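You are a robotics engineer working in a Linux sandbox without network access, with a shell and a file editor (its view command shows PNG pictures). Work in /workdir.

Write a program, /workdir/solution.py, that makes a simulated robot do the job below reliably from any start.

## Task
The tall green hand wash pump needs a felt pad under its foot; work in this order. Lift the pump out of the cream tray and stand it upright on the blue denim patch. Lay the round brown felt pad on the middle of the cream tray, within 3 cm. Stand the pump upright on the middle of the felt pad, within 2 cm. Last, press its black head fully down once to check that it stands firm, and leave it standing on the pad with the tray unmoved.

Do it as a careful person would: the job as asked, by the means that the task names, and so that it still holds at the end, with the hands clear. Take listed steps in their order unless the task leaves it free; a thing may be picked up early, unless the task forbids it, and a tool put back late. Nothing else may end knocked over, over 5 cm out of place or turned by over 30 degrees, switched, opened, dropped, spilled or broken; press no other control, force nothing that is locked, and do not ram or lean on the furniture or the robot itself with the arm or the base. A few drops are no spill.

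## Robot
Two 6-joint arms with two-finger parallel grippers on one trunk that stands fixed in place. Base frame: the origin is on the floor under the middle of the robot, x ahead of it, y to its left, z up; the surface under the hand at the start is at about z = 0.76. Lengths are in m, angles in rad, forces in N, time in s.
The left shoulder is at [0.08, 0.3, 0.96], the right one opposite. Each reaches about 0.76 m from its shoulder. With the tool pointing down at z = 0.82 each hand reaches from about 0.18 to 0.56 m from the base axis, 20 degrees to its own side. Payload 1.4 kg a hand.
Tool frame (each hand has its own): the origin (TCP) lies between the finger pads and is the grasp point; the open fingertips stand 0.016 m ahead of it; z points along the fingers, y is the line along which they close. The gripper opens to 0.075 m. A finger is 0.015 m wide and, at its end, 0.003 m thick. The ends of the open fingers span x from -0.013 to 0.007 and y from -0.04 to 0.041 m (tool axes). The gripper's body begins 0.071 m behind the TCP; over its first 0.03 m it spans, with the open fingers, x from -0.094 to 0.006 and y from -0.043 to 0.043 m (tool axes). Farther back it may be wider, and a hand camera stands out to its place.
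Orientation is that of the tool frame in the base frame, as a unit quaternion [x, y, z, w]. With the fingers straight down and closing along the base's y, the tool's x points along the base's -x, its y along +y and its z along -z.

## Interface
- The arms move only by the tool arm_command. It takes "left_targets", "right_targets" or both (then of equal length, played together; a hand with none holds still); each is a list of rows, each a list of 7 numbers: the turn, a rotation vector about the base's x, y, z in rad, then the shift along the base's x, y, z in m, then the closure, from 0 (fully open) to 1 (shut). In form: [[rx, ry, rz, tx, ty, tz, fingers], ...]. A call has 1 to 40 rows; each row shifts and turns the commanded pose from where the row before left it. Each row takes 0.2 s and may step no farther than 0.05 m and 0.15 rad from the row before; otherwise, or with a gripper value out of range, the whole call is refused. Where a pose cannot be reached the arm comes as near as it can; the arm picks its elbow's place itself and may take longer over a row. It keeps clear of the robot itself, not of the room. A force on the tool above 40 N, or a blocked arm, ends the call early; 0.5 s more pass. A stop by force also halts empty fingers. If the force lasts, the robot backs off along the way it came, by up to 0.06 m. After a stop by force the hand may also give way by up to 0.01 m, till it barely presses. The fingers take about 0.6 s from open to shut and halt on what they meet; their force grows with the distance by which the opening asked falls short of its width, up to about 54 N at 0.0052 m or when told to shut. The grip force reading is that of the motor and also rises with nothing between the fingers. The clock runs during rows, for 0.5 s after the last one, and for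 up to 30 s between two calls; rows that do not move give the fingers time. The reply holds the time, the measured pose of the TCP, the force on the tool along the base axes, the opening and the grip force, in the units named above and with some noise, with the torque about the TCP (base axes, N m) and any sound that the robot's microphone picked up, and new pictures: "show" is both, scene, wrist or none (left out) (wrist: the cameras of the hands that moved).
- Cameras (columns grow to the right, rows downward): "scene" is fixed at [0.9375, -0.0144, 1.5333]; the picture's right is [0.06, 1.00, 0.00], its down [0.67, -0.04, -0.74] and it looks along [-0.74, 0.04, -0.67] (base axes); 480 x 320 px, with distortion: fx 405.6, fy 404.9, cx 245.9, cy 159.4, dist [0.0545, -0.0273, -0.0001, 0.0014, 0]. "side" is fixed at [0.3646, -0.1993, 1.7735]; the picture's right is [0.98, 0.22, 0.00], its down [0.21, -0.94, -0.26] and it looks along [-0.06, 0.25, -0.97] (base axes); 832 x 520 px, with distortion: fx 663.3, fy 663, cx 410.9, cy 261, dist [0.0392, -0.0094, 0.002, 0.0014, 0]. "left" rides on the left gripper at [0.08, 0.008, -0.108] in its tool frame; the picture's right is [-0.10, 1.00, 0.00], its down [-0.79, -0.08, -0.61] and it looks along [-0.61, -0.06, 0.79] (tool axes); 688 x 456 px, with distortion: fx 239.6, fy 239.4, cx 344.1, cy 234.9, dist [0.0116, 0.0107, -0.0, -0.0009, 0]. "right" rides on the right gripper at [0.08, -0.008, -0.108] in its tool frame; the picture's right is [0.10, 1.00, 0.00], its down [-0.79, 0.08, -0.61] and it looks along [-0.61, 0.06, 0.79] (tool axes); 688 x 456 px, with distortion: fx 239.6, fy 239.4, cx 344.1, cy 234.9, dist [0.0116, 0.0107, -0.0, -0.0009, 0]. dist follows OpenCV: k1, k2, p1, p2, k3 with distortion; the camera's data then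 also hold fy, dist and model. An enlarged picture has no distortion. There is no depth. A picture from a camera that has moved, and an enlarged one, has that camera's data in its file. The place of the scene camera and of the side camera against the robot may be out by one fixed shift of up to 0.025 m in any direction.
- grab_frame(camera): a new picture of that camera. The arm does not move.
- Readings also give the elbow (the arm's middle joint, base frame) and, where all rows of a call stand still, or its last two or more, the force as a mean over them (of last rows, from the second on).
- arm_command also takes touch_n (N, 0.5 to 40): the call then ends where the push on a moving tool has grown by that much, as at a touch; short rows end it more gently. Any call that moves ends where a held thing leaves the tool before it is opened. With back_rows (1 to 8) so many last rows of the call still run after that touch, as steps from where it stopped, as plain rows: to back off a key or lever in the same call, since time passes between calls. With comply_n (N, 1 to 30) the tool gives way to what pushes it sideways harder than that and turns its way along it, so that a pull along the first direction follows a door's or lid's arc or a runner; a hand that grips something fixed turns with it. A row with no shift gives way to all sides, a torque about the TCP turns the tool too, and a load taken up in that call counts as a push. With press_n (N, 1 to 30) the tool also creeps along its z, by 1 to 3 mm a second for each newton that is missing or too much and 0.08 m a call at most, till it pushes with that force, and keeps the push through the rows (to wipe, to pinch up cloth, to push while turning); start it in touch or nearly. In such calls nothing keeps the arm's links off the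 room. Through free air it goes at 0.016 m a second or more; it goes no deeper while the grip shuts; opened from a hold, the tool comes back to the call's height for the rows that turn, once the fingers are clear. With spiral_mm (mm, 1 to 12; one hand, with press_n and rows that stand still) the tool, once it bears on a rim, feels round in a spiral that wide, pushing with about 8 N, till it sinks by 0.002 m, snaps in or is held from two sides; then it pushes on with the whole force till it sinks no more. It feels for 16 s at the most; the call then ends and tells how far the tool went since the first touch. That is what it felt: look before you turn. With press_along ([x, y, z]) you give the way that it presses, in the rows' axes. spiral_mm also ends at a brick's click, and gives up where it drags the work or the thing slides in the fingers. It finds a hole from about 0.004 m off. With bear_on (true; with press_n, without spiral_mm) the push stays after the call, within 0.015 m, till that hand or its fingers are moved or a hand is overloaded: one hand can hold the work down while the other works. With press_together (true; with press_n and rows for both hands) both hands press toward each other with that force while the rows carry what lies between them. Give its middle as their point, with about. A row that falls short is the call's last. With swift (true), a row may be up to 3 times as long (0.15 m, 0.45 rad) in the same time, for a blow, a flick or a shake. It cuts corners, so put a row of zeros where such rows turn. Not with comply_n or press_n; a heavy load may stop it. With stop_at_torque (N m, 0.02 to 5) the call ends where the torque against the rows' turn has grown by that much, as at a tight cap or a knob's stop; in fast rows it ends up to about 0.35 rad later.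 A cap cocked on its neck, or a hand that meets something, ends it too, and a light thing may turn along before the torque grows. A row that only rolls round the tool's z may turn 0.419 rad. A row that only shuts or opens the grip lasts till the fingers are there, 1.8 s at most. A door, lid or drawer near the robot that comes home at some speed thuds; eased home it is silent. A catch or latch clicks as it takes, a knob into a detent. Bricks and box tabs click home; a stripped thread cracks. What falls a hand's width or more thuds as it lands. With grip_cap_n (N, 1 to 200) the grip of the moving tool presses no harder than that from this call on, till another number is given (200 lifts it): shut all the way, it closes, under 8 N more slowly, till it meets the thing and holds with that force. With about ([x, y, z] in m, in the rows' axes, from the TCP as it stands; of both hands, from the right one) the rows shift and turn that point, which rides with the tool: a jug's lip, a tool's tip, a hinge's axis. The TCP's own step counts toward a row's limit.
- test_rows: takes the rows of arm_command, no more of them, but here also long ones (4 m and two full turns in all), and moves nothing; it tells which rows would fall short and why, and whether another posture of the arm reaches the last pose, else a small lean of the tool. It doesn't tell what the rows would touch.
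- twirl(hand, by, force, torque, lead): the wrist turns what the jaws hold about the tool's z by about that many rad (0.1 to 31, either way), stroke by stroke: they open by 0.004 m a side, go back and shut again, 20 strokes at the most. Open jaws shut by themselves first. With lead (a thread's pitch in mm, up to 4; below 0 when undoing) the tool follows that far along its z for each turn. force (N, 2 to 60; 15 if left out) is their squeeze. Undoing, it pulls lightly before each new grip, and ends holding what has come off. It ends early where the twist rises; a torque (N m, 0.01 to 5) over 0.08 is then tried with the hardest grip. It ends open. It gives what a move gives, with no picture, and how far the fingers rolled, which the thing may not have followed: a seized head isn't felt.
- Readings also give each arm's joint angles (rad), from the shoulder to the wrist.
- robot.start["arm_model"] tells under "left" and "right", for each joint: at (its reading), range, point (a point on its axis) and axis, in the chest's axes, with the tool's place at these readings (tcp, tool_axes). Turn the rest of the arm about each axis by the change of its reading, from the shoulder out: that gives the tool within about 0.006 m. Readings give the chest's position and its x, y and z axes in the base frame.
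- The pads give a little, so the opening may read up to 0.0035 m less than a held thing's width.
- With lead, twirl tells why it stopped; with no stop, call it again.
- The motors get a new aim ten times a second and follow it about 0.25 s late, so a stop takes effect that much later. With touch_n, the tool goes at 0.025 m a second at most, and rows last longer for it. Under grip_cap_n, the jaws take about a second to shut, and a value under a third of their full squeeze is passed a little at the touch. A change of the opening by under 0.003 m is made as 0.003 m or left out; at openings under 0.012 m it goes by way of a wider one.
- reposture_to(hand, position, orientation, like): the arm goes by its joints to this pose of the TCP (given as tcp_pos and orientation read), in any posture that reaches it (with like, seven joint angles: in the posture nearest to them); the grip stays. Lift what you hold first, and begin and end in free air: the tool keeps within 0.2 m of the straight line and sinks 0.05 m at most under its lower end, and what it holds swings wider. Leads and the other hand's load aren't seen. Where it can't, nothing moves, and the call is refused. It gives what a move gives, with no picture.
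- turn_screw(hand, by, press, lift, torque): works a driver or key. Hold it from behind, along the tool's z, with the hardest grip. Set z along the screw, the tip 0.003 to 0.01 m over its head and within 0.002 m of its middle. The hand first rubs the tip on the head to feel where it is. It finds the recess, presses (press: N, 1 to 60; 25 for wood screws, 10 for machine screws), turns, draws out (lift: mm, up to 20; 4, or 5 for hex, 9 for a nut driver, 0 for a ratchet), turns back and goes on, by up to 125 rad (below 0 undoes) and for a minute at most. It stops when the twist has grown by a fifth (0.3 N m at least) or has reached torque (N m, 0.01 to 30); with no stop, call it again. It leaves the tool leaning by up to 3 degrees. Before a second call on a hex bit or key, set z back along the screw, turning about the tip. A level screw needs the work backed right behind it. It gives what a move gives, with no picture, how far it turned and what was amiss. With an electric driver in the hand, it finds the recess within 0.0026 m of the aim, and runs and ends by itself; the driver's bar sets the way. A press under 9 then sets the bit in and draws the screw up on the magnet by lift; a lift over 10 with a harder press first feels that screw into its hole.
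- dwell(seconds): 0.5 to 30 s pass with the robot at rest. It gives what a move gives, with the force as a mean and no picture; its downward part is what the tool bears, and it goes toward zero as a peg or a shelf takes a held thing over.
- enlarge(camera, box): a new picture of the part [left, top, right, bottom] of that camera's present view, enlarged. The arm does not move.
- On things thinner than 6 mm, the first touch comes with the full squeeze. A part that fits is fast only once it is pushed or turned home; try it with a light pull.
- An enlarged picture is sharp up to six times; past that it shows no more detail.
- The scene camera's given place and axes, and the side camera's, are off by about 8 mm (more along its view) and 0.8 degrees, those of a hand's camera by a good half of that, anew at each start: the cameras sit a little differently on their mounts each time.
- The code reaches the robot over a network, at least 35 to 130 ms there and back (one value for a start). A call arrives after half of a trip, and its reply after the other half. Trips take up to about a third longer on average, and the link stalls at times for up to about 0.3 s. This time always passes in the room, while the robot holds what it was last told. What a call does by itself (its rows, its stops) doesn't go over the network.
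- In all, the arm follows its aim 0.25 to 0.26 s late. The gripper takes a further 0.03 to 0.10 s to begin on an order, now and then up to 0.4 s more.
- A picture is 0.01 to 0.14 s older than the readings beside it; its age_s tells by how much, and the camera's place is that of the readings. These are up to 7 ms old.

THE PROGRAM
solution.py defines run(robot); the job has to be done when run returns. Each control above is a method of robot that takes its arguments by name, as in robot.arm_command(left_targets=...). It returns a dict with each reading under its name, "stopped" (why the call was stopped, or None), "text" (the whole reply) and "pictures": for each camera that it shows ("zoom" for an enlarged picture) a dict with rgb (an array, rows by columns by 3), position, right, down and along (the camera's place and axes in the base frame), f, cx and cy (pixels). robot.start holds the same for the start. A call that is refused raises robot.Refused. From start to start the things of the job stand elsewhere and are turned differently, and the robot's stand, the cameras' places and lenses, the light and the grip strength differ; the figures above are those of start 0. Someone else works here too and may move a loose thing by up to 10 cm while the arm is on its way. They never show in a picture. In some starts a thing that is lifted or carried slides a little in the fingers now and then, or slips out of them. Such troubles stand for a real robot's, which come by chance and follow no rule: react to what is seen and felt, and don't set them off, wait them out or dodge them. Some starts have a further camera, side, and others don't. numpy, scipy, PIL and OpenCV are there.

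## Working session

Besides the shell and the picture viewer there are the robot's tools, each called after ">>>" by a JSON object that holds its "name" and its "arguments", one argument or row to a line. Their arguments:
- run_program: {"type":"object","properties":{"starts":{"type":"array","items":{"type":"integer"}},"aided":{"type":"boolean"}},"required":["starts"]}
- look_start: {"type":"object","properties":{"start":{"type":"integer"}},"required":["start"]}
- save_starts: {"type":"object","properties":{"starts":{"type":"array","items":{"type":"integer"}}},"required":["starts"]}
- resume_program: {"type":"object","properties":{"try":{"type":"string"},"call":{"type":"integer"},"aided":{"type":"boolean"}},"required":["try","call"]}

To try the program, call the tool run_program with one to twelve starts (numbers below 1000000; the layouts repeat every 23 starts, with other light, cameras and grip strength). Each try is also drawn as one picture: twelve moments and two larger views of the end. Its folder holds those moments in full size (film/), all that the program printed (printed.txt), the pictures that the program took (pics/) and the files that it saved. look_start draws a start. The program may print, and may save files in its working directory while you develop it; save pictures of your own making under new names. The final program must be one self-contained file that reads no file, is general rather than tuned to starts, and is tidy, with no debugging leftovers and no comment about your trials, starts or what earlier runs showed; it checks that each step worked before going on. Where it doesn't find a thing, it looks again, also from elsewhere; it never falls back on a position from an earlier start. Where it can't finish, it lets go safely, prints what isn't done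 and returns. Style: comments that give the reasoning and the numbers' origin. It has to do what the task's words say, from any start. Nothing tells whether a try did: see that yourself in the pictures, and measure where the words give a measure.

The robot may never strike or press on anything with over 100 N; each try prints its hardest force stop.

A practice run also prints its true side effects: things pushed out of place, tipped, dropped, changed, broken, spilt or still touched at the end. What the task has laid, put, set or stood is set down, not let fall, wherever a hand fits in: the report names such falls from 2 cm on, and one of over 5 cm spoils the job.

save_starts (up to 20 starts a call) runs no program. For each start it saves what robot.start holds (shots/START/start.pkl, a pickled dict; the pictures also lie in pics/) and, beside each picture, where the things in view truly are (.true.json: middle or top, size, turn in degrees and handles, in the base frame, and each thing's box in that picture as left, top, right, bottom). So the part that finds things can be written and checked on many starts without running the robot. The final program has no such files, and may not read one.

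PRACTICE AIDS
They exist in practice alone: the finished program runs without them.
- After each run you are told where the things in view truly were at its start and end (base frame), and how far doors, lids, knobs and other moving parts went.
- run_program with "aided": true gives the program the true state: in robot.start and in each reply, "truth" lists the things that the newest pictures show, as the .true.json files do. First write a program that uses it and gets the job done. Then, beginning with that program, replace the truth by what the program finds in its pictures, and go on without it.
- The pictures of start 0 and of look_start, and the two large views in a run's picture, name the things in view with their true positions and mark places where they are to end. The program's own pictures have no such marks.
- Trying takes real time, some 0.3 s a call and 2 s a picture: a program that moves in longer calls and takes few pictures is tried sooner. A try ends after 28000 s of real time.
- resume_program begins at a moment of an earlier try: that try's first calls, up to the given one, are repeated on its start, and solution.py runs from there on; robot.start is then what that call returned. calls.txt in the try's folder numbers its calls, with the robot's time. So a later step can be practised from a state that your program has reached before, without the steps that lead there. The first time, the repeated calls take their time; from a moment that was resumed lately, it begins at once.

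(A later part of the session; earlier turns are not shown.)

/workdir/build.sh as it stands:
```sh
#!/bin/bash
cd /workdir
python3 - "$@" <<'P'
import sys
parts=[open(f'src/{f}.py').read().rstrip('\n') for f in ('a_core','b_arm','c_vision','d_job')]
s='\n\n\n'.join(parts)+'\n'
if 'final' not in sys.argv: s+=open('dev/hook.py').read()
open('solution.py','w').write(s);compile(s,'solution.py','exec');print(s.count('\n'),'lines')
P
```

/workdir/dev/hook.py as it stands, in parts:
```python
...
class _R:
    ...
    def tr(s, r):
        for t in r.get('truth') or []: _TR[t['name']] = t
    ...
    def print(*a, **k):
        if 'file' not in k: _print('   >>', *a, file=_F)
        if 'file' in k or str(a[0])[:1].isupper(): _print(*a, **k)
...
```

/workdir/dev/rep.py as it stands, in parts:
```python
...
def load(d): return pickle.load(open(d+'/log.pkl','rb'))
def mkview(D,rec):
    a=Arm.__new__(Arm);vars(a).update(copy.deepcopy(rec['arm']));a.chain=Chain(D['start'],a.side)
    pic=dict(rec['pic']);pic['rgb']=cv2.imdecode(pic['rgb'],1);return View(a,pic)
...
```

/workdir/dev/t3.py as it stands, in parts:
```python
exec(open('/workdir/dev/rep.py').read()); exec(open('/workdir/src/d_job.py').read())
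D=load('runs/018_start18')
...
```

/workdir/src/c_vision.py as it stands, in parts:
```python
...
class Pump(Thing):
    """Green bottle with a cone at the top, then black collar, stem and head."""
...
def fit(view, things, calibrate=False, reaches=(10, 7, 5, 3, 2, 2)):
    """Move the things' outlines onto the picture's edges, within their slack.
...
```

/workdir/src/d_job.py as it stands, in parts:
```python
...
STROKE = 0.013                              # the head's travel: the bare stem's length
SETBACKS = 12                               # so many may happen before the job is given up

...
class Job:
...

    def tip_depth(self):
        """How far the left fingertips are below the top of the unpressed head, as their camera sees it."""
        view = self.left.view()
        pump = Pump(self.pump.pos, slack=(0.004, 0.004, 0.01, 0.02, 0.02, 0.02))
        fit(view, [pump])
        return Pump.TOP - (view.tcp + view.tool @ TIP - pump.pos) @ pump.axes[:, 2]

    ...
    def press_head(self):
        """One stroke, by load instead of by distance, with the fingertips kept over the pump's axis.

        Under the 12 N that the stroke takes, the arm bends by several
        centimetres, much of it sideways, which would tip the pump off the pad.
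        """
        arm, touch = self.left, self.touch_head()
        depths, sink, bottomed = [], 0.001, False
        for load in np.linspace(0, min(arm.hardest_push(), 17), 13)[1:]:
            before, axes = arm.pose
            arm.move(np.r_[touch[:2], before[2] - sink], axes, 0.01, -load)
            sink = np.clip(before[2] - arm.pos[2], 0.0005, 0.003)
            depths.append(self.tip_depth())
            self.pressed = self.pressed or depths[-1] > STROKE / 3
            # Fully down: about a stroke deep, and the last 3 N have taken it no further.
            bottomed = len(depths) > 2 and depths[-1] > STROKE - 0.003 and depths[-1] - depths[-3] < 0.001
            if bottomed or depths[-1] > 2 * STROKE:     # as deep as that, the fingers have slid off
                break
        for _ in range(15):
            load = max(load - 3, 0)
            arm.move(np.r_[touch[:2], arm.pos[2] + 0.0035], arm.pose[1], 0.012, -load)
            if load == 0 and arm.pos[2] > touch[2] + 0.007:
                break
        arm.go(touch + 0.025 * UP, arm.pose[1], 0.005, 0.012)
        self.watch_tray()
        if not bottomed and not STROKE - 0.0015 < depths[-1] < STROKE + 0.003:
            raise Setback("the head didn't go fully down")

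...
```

View /workdir/runs/020_start2008/film.png

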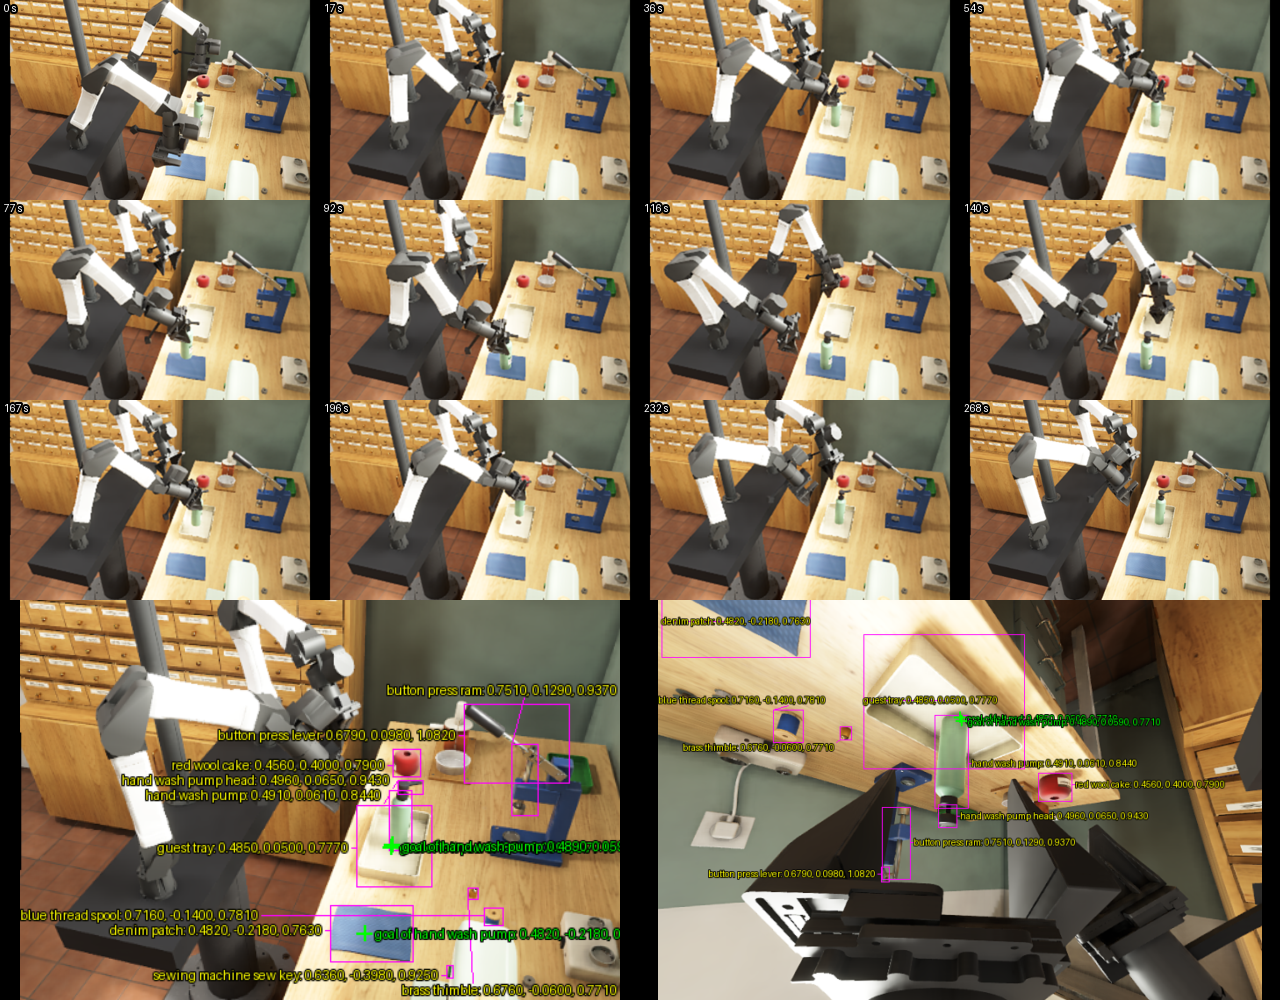

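```bash
cd /workdir && cat > dev/slips.py <<'P'
import pickle,glob,sys,numpy as np
np.set_printoptions(precision=1,suppress=True,linewidth=200)
for d in sorted(glob.glob('runs/*/log.pkl')):
    if d[5:8]<sys.argv[1]: continue
    L=pickle.load(open(d,'rb'))['log']
    for i,(n,k,r) in enumerate(L):
        if r.get('stopped') and 'held' in r['stopped']:
            s='right' if 'right_targets' in k else 'left'
            j=max(q for q in range(i) if L[q][1].get('grip_cap_n'))
            p=[x[2] for x in L[:i] if 'time' in x[2] and s+'_tcp_pos' in x[2]][-1]
            print(d[5:19],s,r['stopped'][:18],'of',len(k[s+'_targets']),'t since grip %.1f'%(r['time']-L[j][2]['time']),'dt %.1f'%(r['time']-p['time']),'calls',i-j,'moved',(np.array(r[s+'_tcp_pos'])-L[j][2][s+'_tcp_pos'])*1000,'w',r[s+'_width'],r[s+'_grip_force'])
P
python3 dev/slips.py 010
cat > dev/depth.py <<'P'
exec(open('/workdir/dev/rep.py').read())
TIP = np.array([0.003, 0.0, 0.016])
for d in sorted(glob.glob('runs/0*/log.pkl')):
    if d[5:8]<sys.argv[1]: continue
    D=load(d[:-8]);rs=[r for r in D['views'] if r['calls'] and r['calls'][0][0]=='fit' and r['calls'][0][1]=='Pump']
    if not rs: continue
    old=[];new=[];tr=[];P=None
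    for r in rs:
        st=r['calls'][0][2]
        v=mkview(D,r);p=Pump(st['pos'],slack=(0.004, 0.004, 0.01, 0.02, 0.02, 0.02));fit(v,[p]);old.append(Pump.TOP-(v.tcp+v.tool@TIP-p.pos)@p.axes[:,2])
        if P is None: P=Pump(st['pos'],slack=(0.004, 0.004, 0.004, 0.02, 0.02, 0.02))
        v=mkview(D,r);fit(v,[P],reaches=(7,5,3,2,2));new.append(Pump.TOP-(v.tcp+v.tool@TIP-P.pos)@P.axes[:,2])
        t=r['truth'].get('hand wash pump head');tr.append(t['now'] if t else np.nan)
    print(d[5:19],'old',np.array(old)*1000);print(' '*14,'new',np.array(new)*1000,'sup %.2f'%P.support)
    if not np.isnan(tr[0]): print(' '*14,'tru',np.array(tr)*1000)
P
python3 dev/depth.py 018
```

```text
011_start8/log right stopped in row 8 ( of 8 t since grip 2.6 dt 2.6 calls 2 moved [11.1  4.1 65.6] w 0.0258 33.9
011_start8/log right stopped in row 8 ( of 9 t since grip 2.4 dt 2.4 calls 2 moved [11.1  2.6 63.1] w 0.0243 38.6
015_start8/log right stopped in row 6 ( of 8 t since grip 1.6 dt 1.6 calls 2 moved [ 9.5  0.6 52.1] w 0.0258 8.8
015_start8/log right stopped in row 6 ( of 8 t since grip 1.9 dt 1.9 calls 2 moved [ 8.8  2.5 56.2] w 0.0236 35.4
016_start22/lo right stopped in row 9 ( of 9 t since grip 3.6 dt 3.6 calls 2 moved [12.   1.6 67.3] w 0.0263 35.8
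019_start1002/ right stopped in row 9 ( of 10 t since grip 2.8 dt 2.8 calls 3 moved [ 5.4  5.1 61.5] w 0.0261 35.2
020_start2001/ right stopped in row 9 ( of 9 t since grip 3.3 dt 3.3 calls 3 moved [ 7.5  6.1 70.6] w 0.0258 28.8
020_start2001/ left stopped in row 6 ( of 17 t since grip 5.3 dt 2.8 calls 3 moved [ -1.7 -54.8  42.5] w 0.0 0.1
020_start2002/ right stopped in row 7 ( of 9 t since grip 2.3 dt 2.3 calls 2 moved [ 6.2  3.1 56. ] w 0.0243 35.6
020_start2002/ right stopped in row 9 ( of 9 t since grip 2.8 dt 2.8 calls 2 moved [ 9.5  2.2 67.5] w 0.0254 35.7
020_start2008/ right stopped in row 8 ( of 10 t since grip 3.0 dt 3.0 calls 3 moved [ 6.2  3.2 57. ] w 0.0238 36.6
020_start2008/ right stopped in row 9 ( of 9 t since grip 3.1 dt 3.1 calls 3 moved [ 5.2  3.7 61.1] w 0.0262 2.3
018_start10/lo old [-0.4  1.5  3.   5.5  8.6  8.8  8.6 11.3 12.3 12.9 12.9]
               new [-0.5  2.   3.8  6.6  9.6  9.7  9.7 12.2 13.4 13.7 13.5] sup 1.00
               tru [ 2.1  3.7  4.8  7.1  9.7 10.  10.2 12.2 13.  13.  13. ]
018_start14/lo old [-1.1  0.5  2.   3.6  6.4  9.  10.4 11.8 11.2]
               new [-1.2  0.9  2.7  4.4  7.   9.6 11.2 12.5 11.7] sup 1.00
               tru [ 2.5  3.8  5.2  6.7  8.7 11.  12.6 13.  13. ]
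018_start15/lo old [ 0.5  1.5  2.8  5.1  7.8 10.1 11.3 11.6 11.2]
               new [ 0.3  2.   3.7  6.2  9.1 11.4 12.4 12.9 12.4] sup 1.00
               tru [ 3.   4.3  5.5  7.5  9.6 11.7 12.9 13.  13. ]
018_start16/lo old [-0.7  0.7  3.1  6.2  8.2 10.4 11.  13.  13.6 12.7]
               new [-0.8  1.3  4.6  7.6  9.8 12.1 12.8 14.5 14.7 13.6] sup 1.00
               tru [ 2.8  3.8  5.9  7.9  9.9 11.4 12.3 13.  13.  13. ]
018_start18/lo old [-1.7 -0.3  2.6  4.1  7.   7.9  9.9 10.7 10.6]
               new [-1.8  0.5  4.1  5.7  8.6  9.4 11.5 12.  11.6] sup 1.00
               tru [ 2.9  4.2  6.5  7.9 10.  11.  12.9 13.  13. ]
018_start19/lo old [ 0.5  1.9  4.5  5.9  8.9  9.3  9.6 12.3 13.  12.9]
               new [ 0.4  2.4  5.1  6.7  9.5  9.8 10.1 12.8 13.4 13. ] sup 1.00
               tru [ 1.8  3.4  5.3  6.7  9.5  9.9 10.5 12.9 13.  13. ]
019_start1001/ old [-1.1  0.6  1.8  4.5  5.6  7.7  9.  10.6 11.6 11.7 12.3]
               new [-1.2  1.2  3.1  5.8  7.   8.9 10.2 12.  12.8 13.  13.2] sup 1.00
               tru [ 2.2  3.4  5.2  7.4  8.5 10.1 11.3 12.7 13.  13.  13. ]
019_start1002/ old [-1.9 -0.9  1.2  4.4  5.5  8.   9.6 10.6 11.6 11.6 11.7]
               new [-1.9 -0.3  2.2  5.8  6.8  9.2 10.6 11.6 12.7 12.6 12.4] sup 1.00
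               tru [ 1.9  2.7  4.3  7.1  8.  10.3 11.3 12.3 13.  13.  13. ]
019_start1003/ old [-0.1  1.4  3.7  6.   7.1  8.5 10.6 11.9 12.8 12.6]
               new [-0.2  2.1  4.9  7.4  8.8 10.4 12.4 13.6 14.1 13.7] sup 0.98
               tru [ 2.8  3.8  5.8  8.   9.  10.4 11.9 13.  13.  13. ]
019_start1004/ old [-0.2  2.2  3.6  5.8  6.4  8.9 11.5 11.6 12. ]
               new [-0.3  2.6  4.1  6.3  7.3  9.7 12.2 12.3 12.7] sup 1.00
               tru [ 3.   4.9  6.   7.7  8.9 10.8 13.  13.  13. ]
019_start1005/ old [-0.7  0.7  2.6  4.1  6.2  8.5 11.8 11.8 12.3]
               new [-0.8  1.1  3.1  4.8  6.9  9.3 12.3 12.2 12.8] sup 1.00
               tru [ 2.5  4.1  5.5  6.7  9.  10.7 12.7 13.  12.9]
019_start1006/ old [-1.   1.1  4.2  5.6  8.   8.9  9.2 10.7 12.6 13.  12.5]
               new [-1.   1.5  5.   6.7  9.  10.2 10.4 11.9 13.8 14.1 13.3] sup 0.98
               tru [ 1.3  2.6  5.2  6.9  9.  10.3 10.8 11.8 13.  13.  13. ]
019_start20/lo old [-0.6  0.3  2.1  5.8  6.5  7.6  8.8 11.7 12.3 11.7]
               new [-0.7  1.1  3.3  6.9  7.3  8.4  9.7 12.3 12.8 11.9] sup 0.98
               tru [ 2.5  3.4  4.9  7.7  8.2  9.5 10.7 13.  13.  13. ]
019_start21/lo old [-1.3  1.5  2.7  3.6  6.4  9.5  9.8  9.8 12.  12.  11.5]
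               new [-1.3  1.9  3.5  4.8  7.6 10.9 11.4 11.9 13.6 13.6 13.2] sup 0.95
               tru [ 2.9  4.5  5.7  6.6  8.9 11.1 12.  12.4 12.9 13.  13. ]
020_start2001/ old [-1.8 -0.8  1.6  3.8  6.1  7.3  8.7 10.8 11.7 10.9]
               new [-2.   0.1  3.3  6.1  8.4 10.  11.5 13.4 13.7 13. ] sup 1.00
020_start2002/ old [-1.4 -1.3  1.   3.   5.4  7.1 10.  11.6 11.8 23.3 23.5 23.5]
               new [-1.4 -0.8  1.6  3.6  5.9  7.9 10.6 11.9 11.9 12.  12.2 12.1] sup 1.00
020_start2003/ old [-1.9 -0.1  1.5  4.6  6.4  7.3  9.2 10.9 11.3 11.9]
               new [-1.9  0.2  2.2  5.1  7.   8.  10.  11.7 11.9 12.3] sup 1.00
020_start2004/ old [ 0.7  2.2  4.5  6.5  7.4 10.3 12.  12.4 12.4]
               new [ 0.6  2.8  5.6  7.7  8.9 11.9 13.4 13.6 13.5] sup 1.00
020_start2005/ old [-2.  -1.   1.1  3.2  6.1  6.7  7.7  9.8 10.3 10.4]
               new [-2.  -0.5  1.9  4.4  7.5  7.7  8.7 10.8 11.  11.1] sup 0.95
020_start2006/ old [-1.7 -0.   2.3  4.6  5.5  7.6 10.  11.2 11.6 22.7 23.1 23.9]
               new [-1.9  1.2  3.7  6.3  7.3  9.4 11.7 12.9 12.8 12.3 12.7 13.4] sup 1.00
020_start2007/ old [-2.1 -1.4 -0.3  1.5  6.6  6.5  8.4  9.7 10.8 11.8 11.2]
               new [-2.2 -1.   0.5  2.5  7.7  7.6  9.9 11.3 12.5 13.3 12.5] sup 0.98
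020_start2008/ old [-0.   0.4  3.   4.9  6.6  8.  10.3 10.8 12.  11.8]
               new [-0.1  1.   4.   6.2  7.9  9.5 11.8 12.2 13.2 12.9] sup 1.00
```

```bash
cd /workdir && grep -c "heard" runs/020_*/trace.txt; python3 - <<'P'
def sub(f, a, b):
    s=open(f).read(); assert s.count(a)==1,(f,a,s.count(a)); open(f,'w').write(s.replace(a,b))
sub('src/d_job.py', '''    def tip_depth(self):
        """How far the left fingertips are below the top of the unpressed head, as their camera sees it."""
        view = self.left.view()
        pump = Pump(self.pump.pos, slack=(0.004, 0.004, 0.01, 0.02, 0.02, 0.02))
        fit(view, [pump])
''', '''    def tip_depth(self, pump):
        """How far the left fingertips are below the top of the unpressed head, as their camera sees it.

        The pump is followed from picture to picture, with a short reach, so
        that the dark gap under the pressed head can't pass for its neck.
        """
        view = self.left.view()
        fit(view, [pump], reaches=(7, 5, 3, 2, 2))
''')
sub('src/d_job.py', '''        depths, sink, bottomed = [], 0.001, False
''', '''        pump = Pump(self.pump.pos, slack=(0.004, 0.004, 0.004, 0.02, 0.02, 0.02))
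        depths, sink, bottomed = [], 0.001, False
''')
sub('src/d_job.py', "self.tip_depth())", "self.tip_depth(pump))")
sub('src/d_job.py', '''            # Fully down: about a stroke deep, and the last 3 N have taken it no further.
            bottomed = len(depths) > 2 and depths[-1] > STROKE - 0.003 and depths[-1] - depths[-3] < 0.001
''', '''            # Fully down: past the spring's force, about a stroke deep, and no deeper for the last 3 N.
            bottomed = load > STROKE_FORCE and depths[-1] > STROKE - 0.003 and depths[-1] - depths[-3] < 0.001
''')
sub('src/d_job.py', '''SETBACKS = 12  ''', '''STROKE_FORCE = 12.5                         # N that its spring takes at the bottom, by the arm's bending
SETBACKS = 12  ''')
sub('src/d_job.py', "Under the 12 N that the stroke takes, the arm bends by several\n        centimetres, much of it sideways, which would tip the pump off the pad.", "Under the force that the stroke takes, the arm bends by several\n        centimetres, much of it sideways, which would tip the pump off the pad.")
P
./build.sh; sed -n '/def press_head/,/def check_end/p' src/d_job.py
```

```text
runs/020_start2001/trace.txt:1
runs/020_start2002/trace.txt:1
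runs/020_start2003/trace.txt:1
runs/020_start2004/trace.txt:1
runs/020_start2005/trace.txt:1
runs/020_start2006/trace.txt:1
runs/020_start2007/trace.txt:1
runs/020_start2008/trace.txt:1
1266 lines
    def press_head(self):
        """One stroke, by load instead of by distance, with the fingertips kept over the pump's axis.

        Under the force that the stroke takes, the arm bends by several
        centimetres, much of it sideways, which would tip the pump off the pad.
        """
        arm, touch = self.left, self.touch_head()
        pump = Pump(self.pump.pos, slack=(0.004, 0.004, 0.004, 0.02, 0.02, 0.02))
        depths, sink, bottomed = [], 0.001, False
        for load in np.linspace(0, min(arm.hardest_push(), 17), 13)[1:]:
            before, axes = arm.pose
            arm.move(np.r_[touch[:2], before[2] - sink], axes, 0.01, -load)
            sink = np.clip(before[2] - arm.pos[2], 0.0005, 0.003)
            depths.append(self.tip_depth(pump))
            self.pressed = self.pressed or depths[-1] > STROKE / 3
            # Fully down: past the spring's force, about a stroke deep, and no deeper for the last 3 N.
            bottomed = load > STROKE_FORCE and depths[-1] > STROKE - 0.003 and depths[-1] - depths[-3] < 0.001
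            if bottomed or depths[-1] > 2 * STROKE:     # as deep as that, the fingers have slid off
                break
        for _ in range(15):
            load = max(load - 3, 0)
            arm.move(np.r_[touch[:2], arm.pos[2] + 0.0035], arm.pose[1], 0.012, -load)
            if load == 0 and arm.pos[2] > touch[2] + 0.007:
                break
        arm.go(touch + 0.025 * UP, arm.pose[1], 0.005, 0.012)
        self.watch_tray()
        if not bottomed and not STROKE - 0.0015 < depths[-1] < STROKE + 0.003:
            raise Setback("the head didn't go fully down")

    def check_end(self):
```

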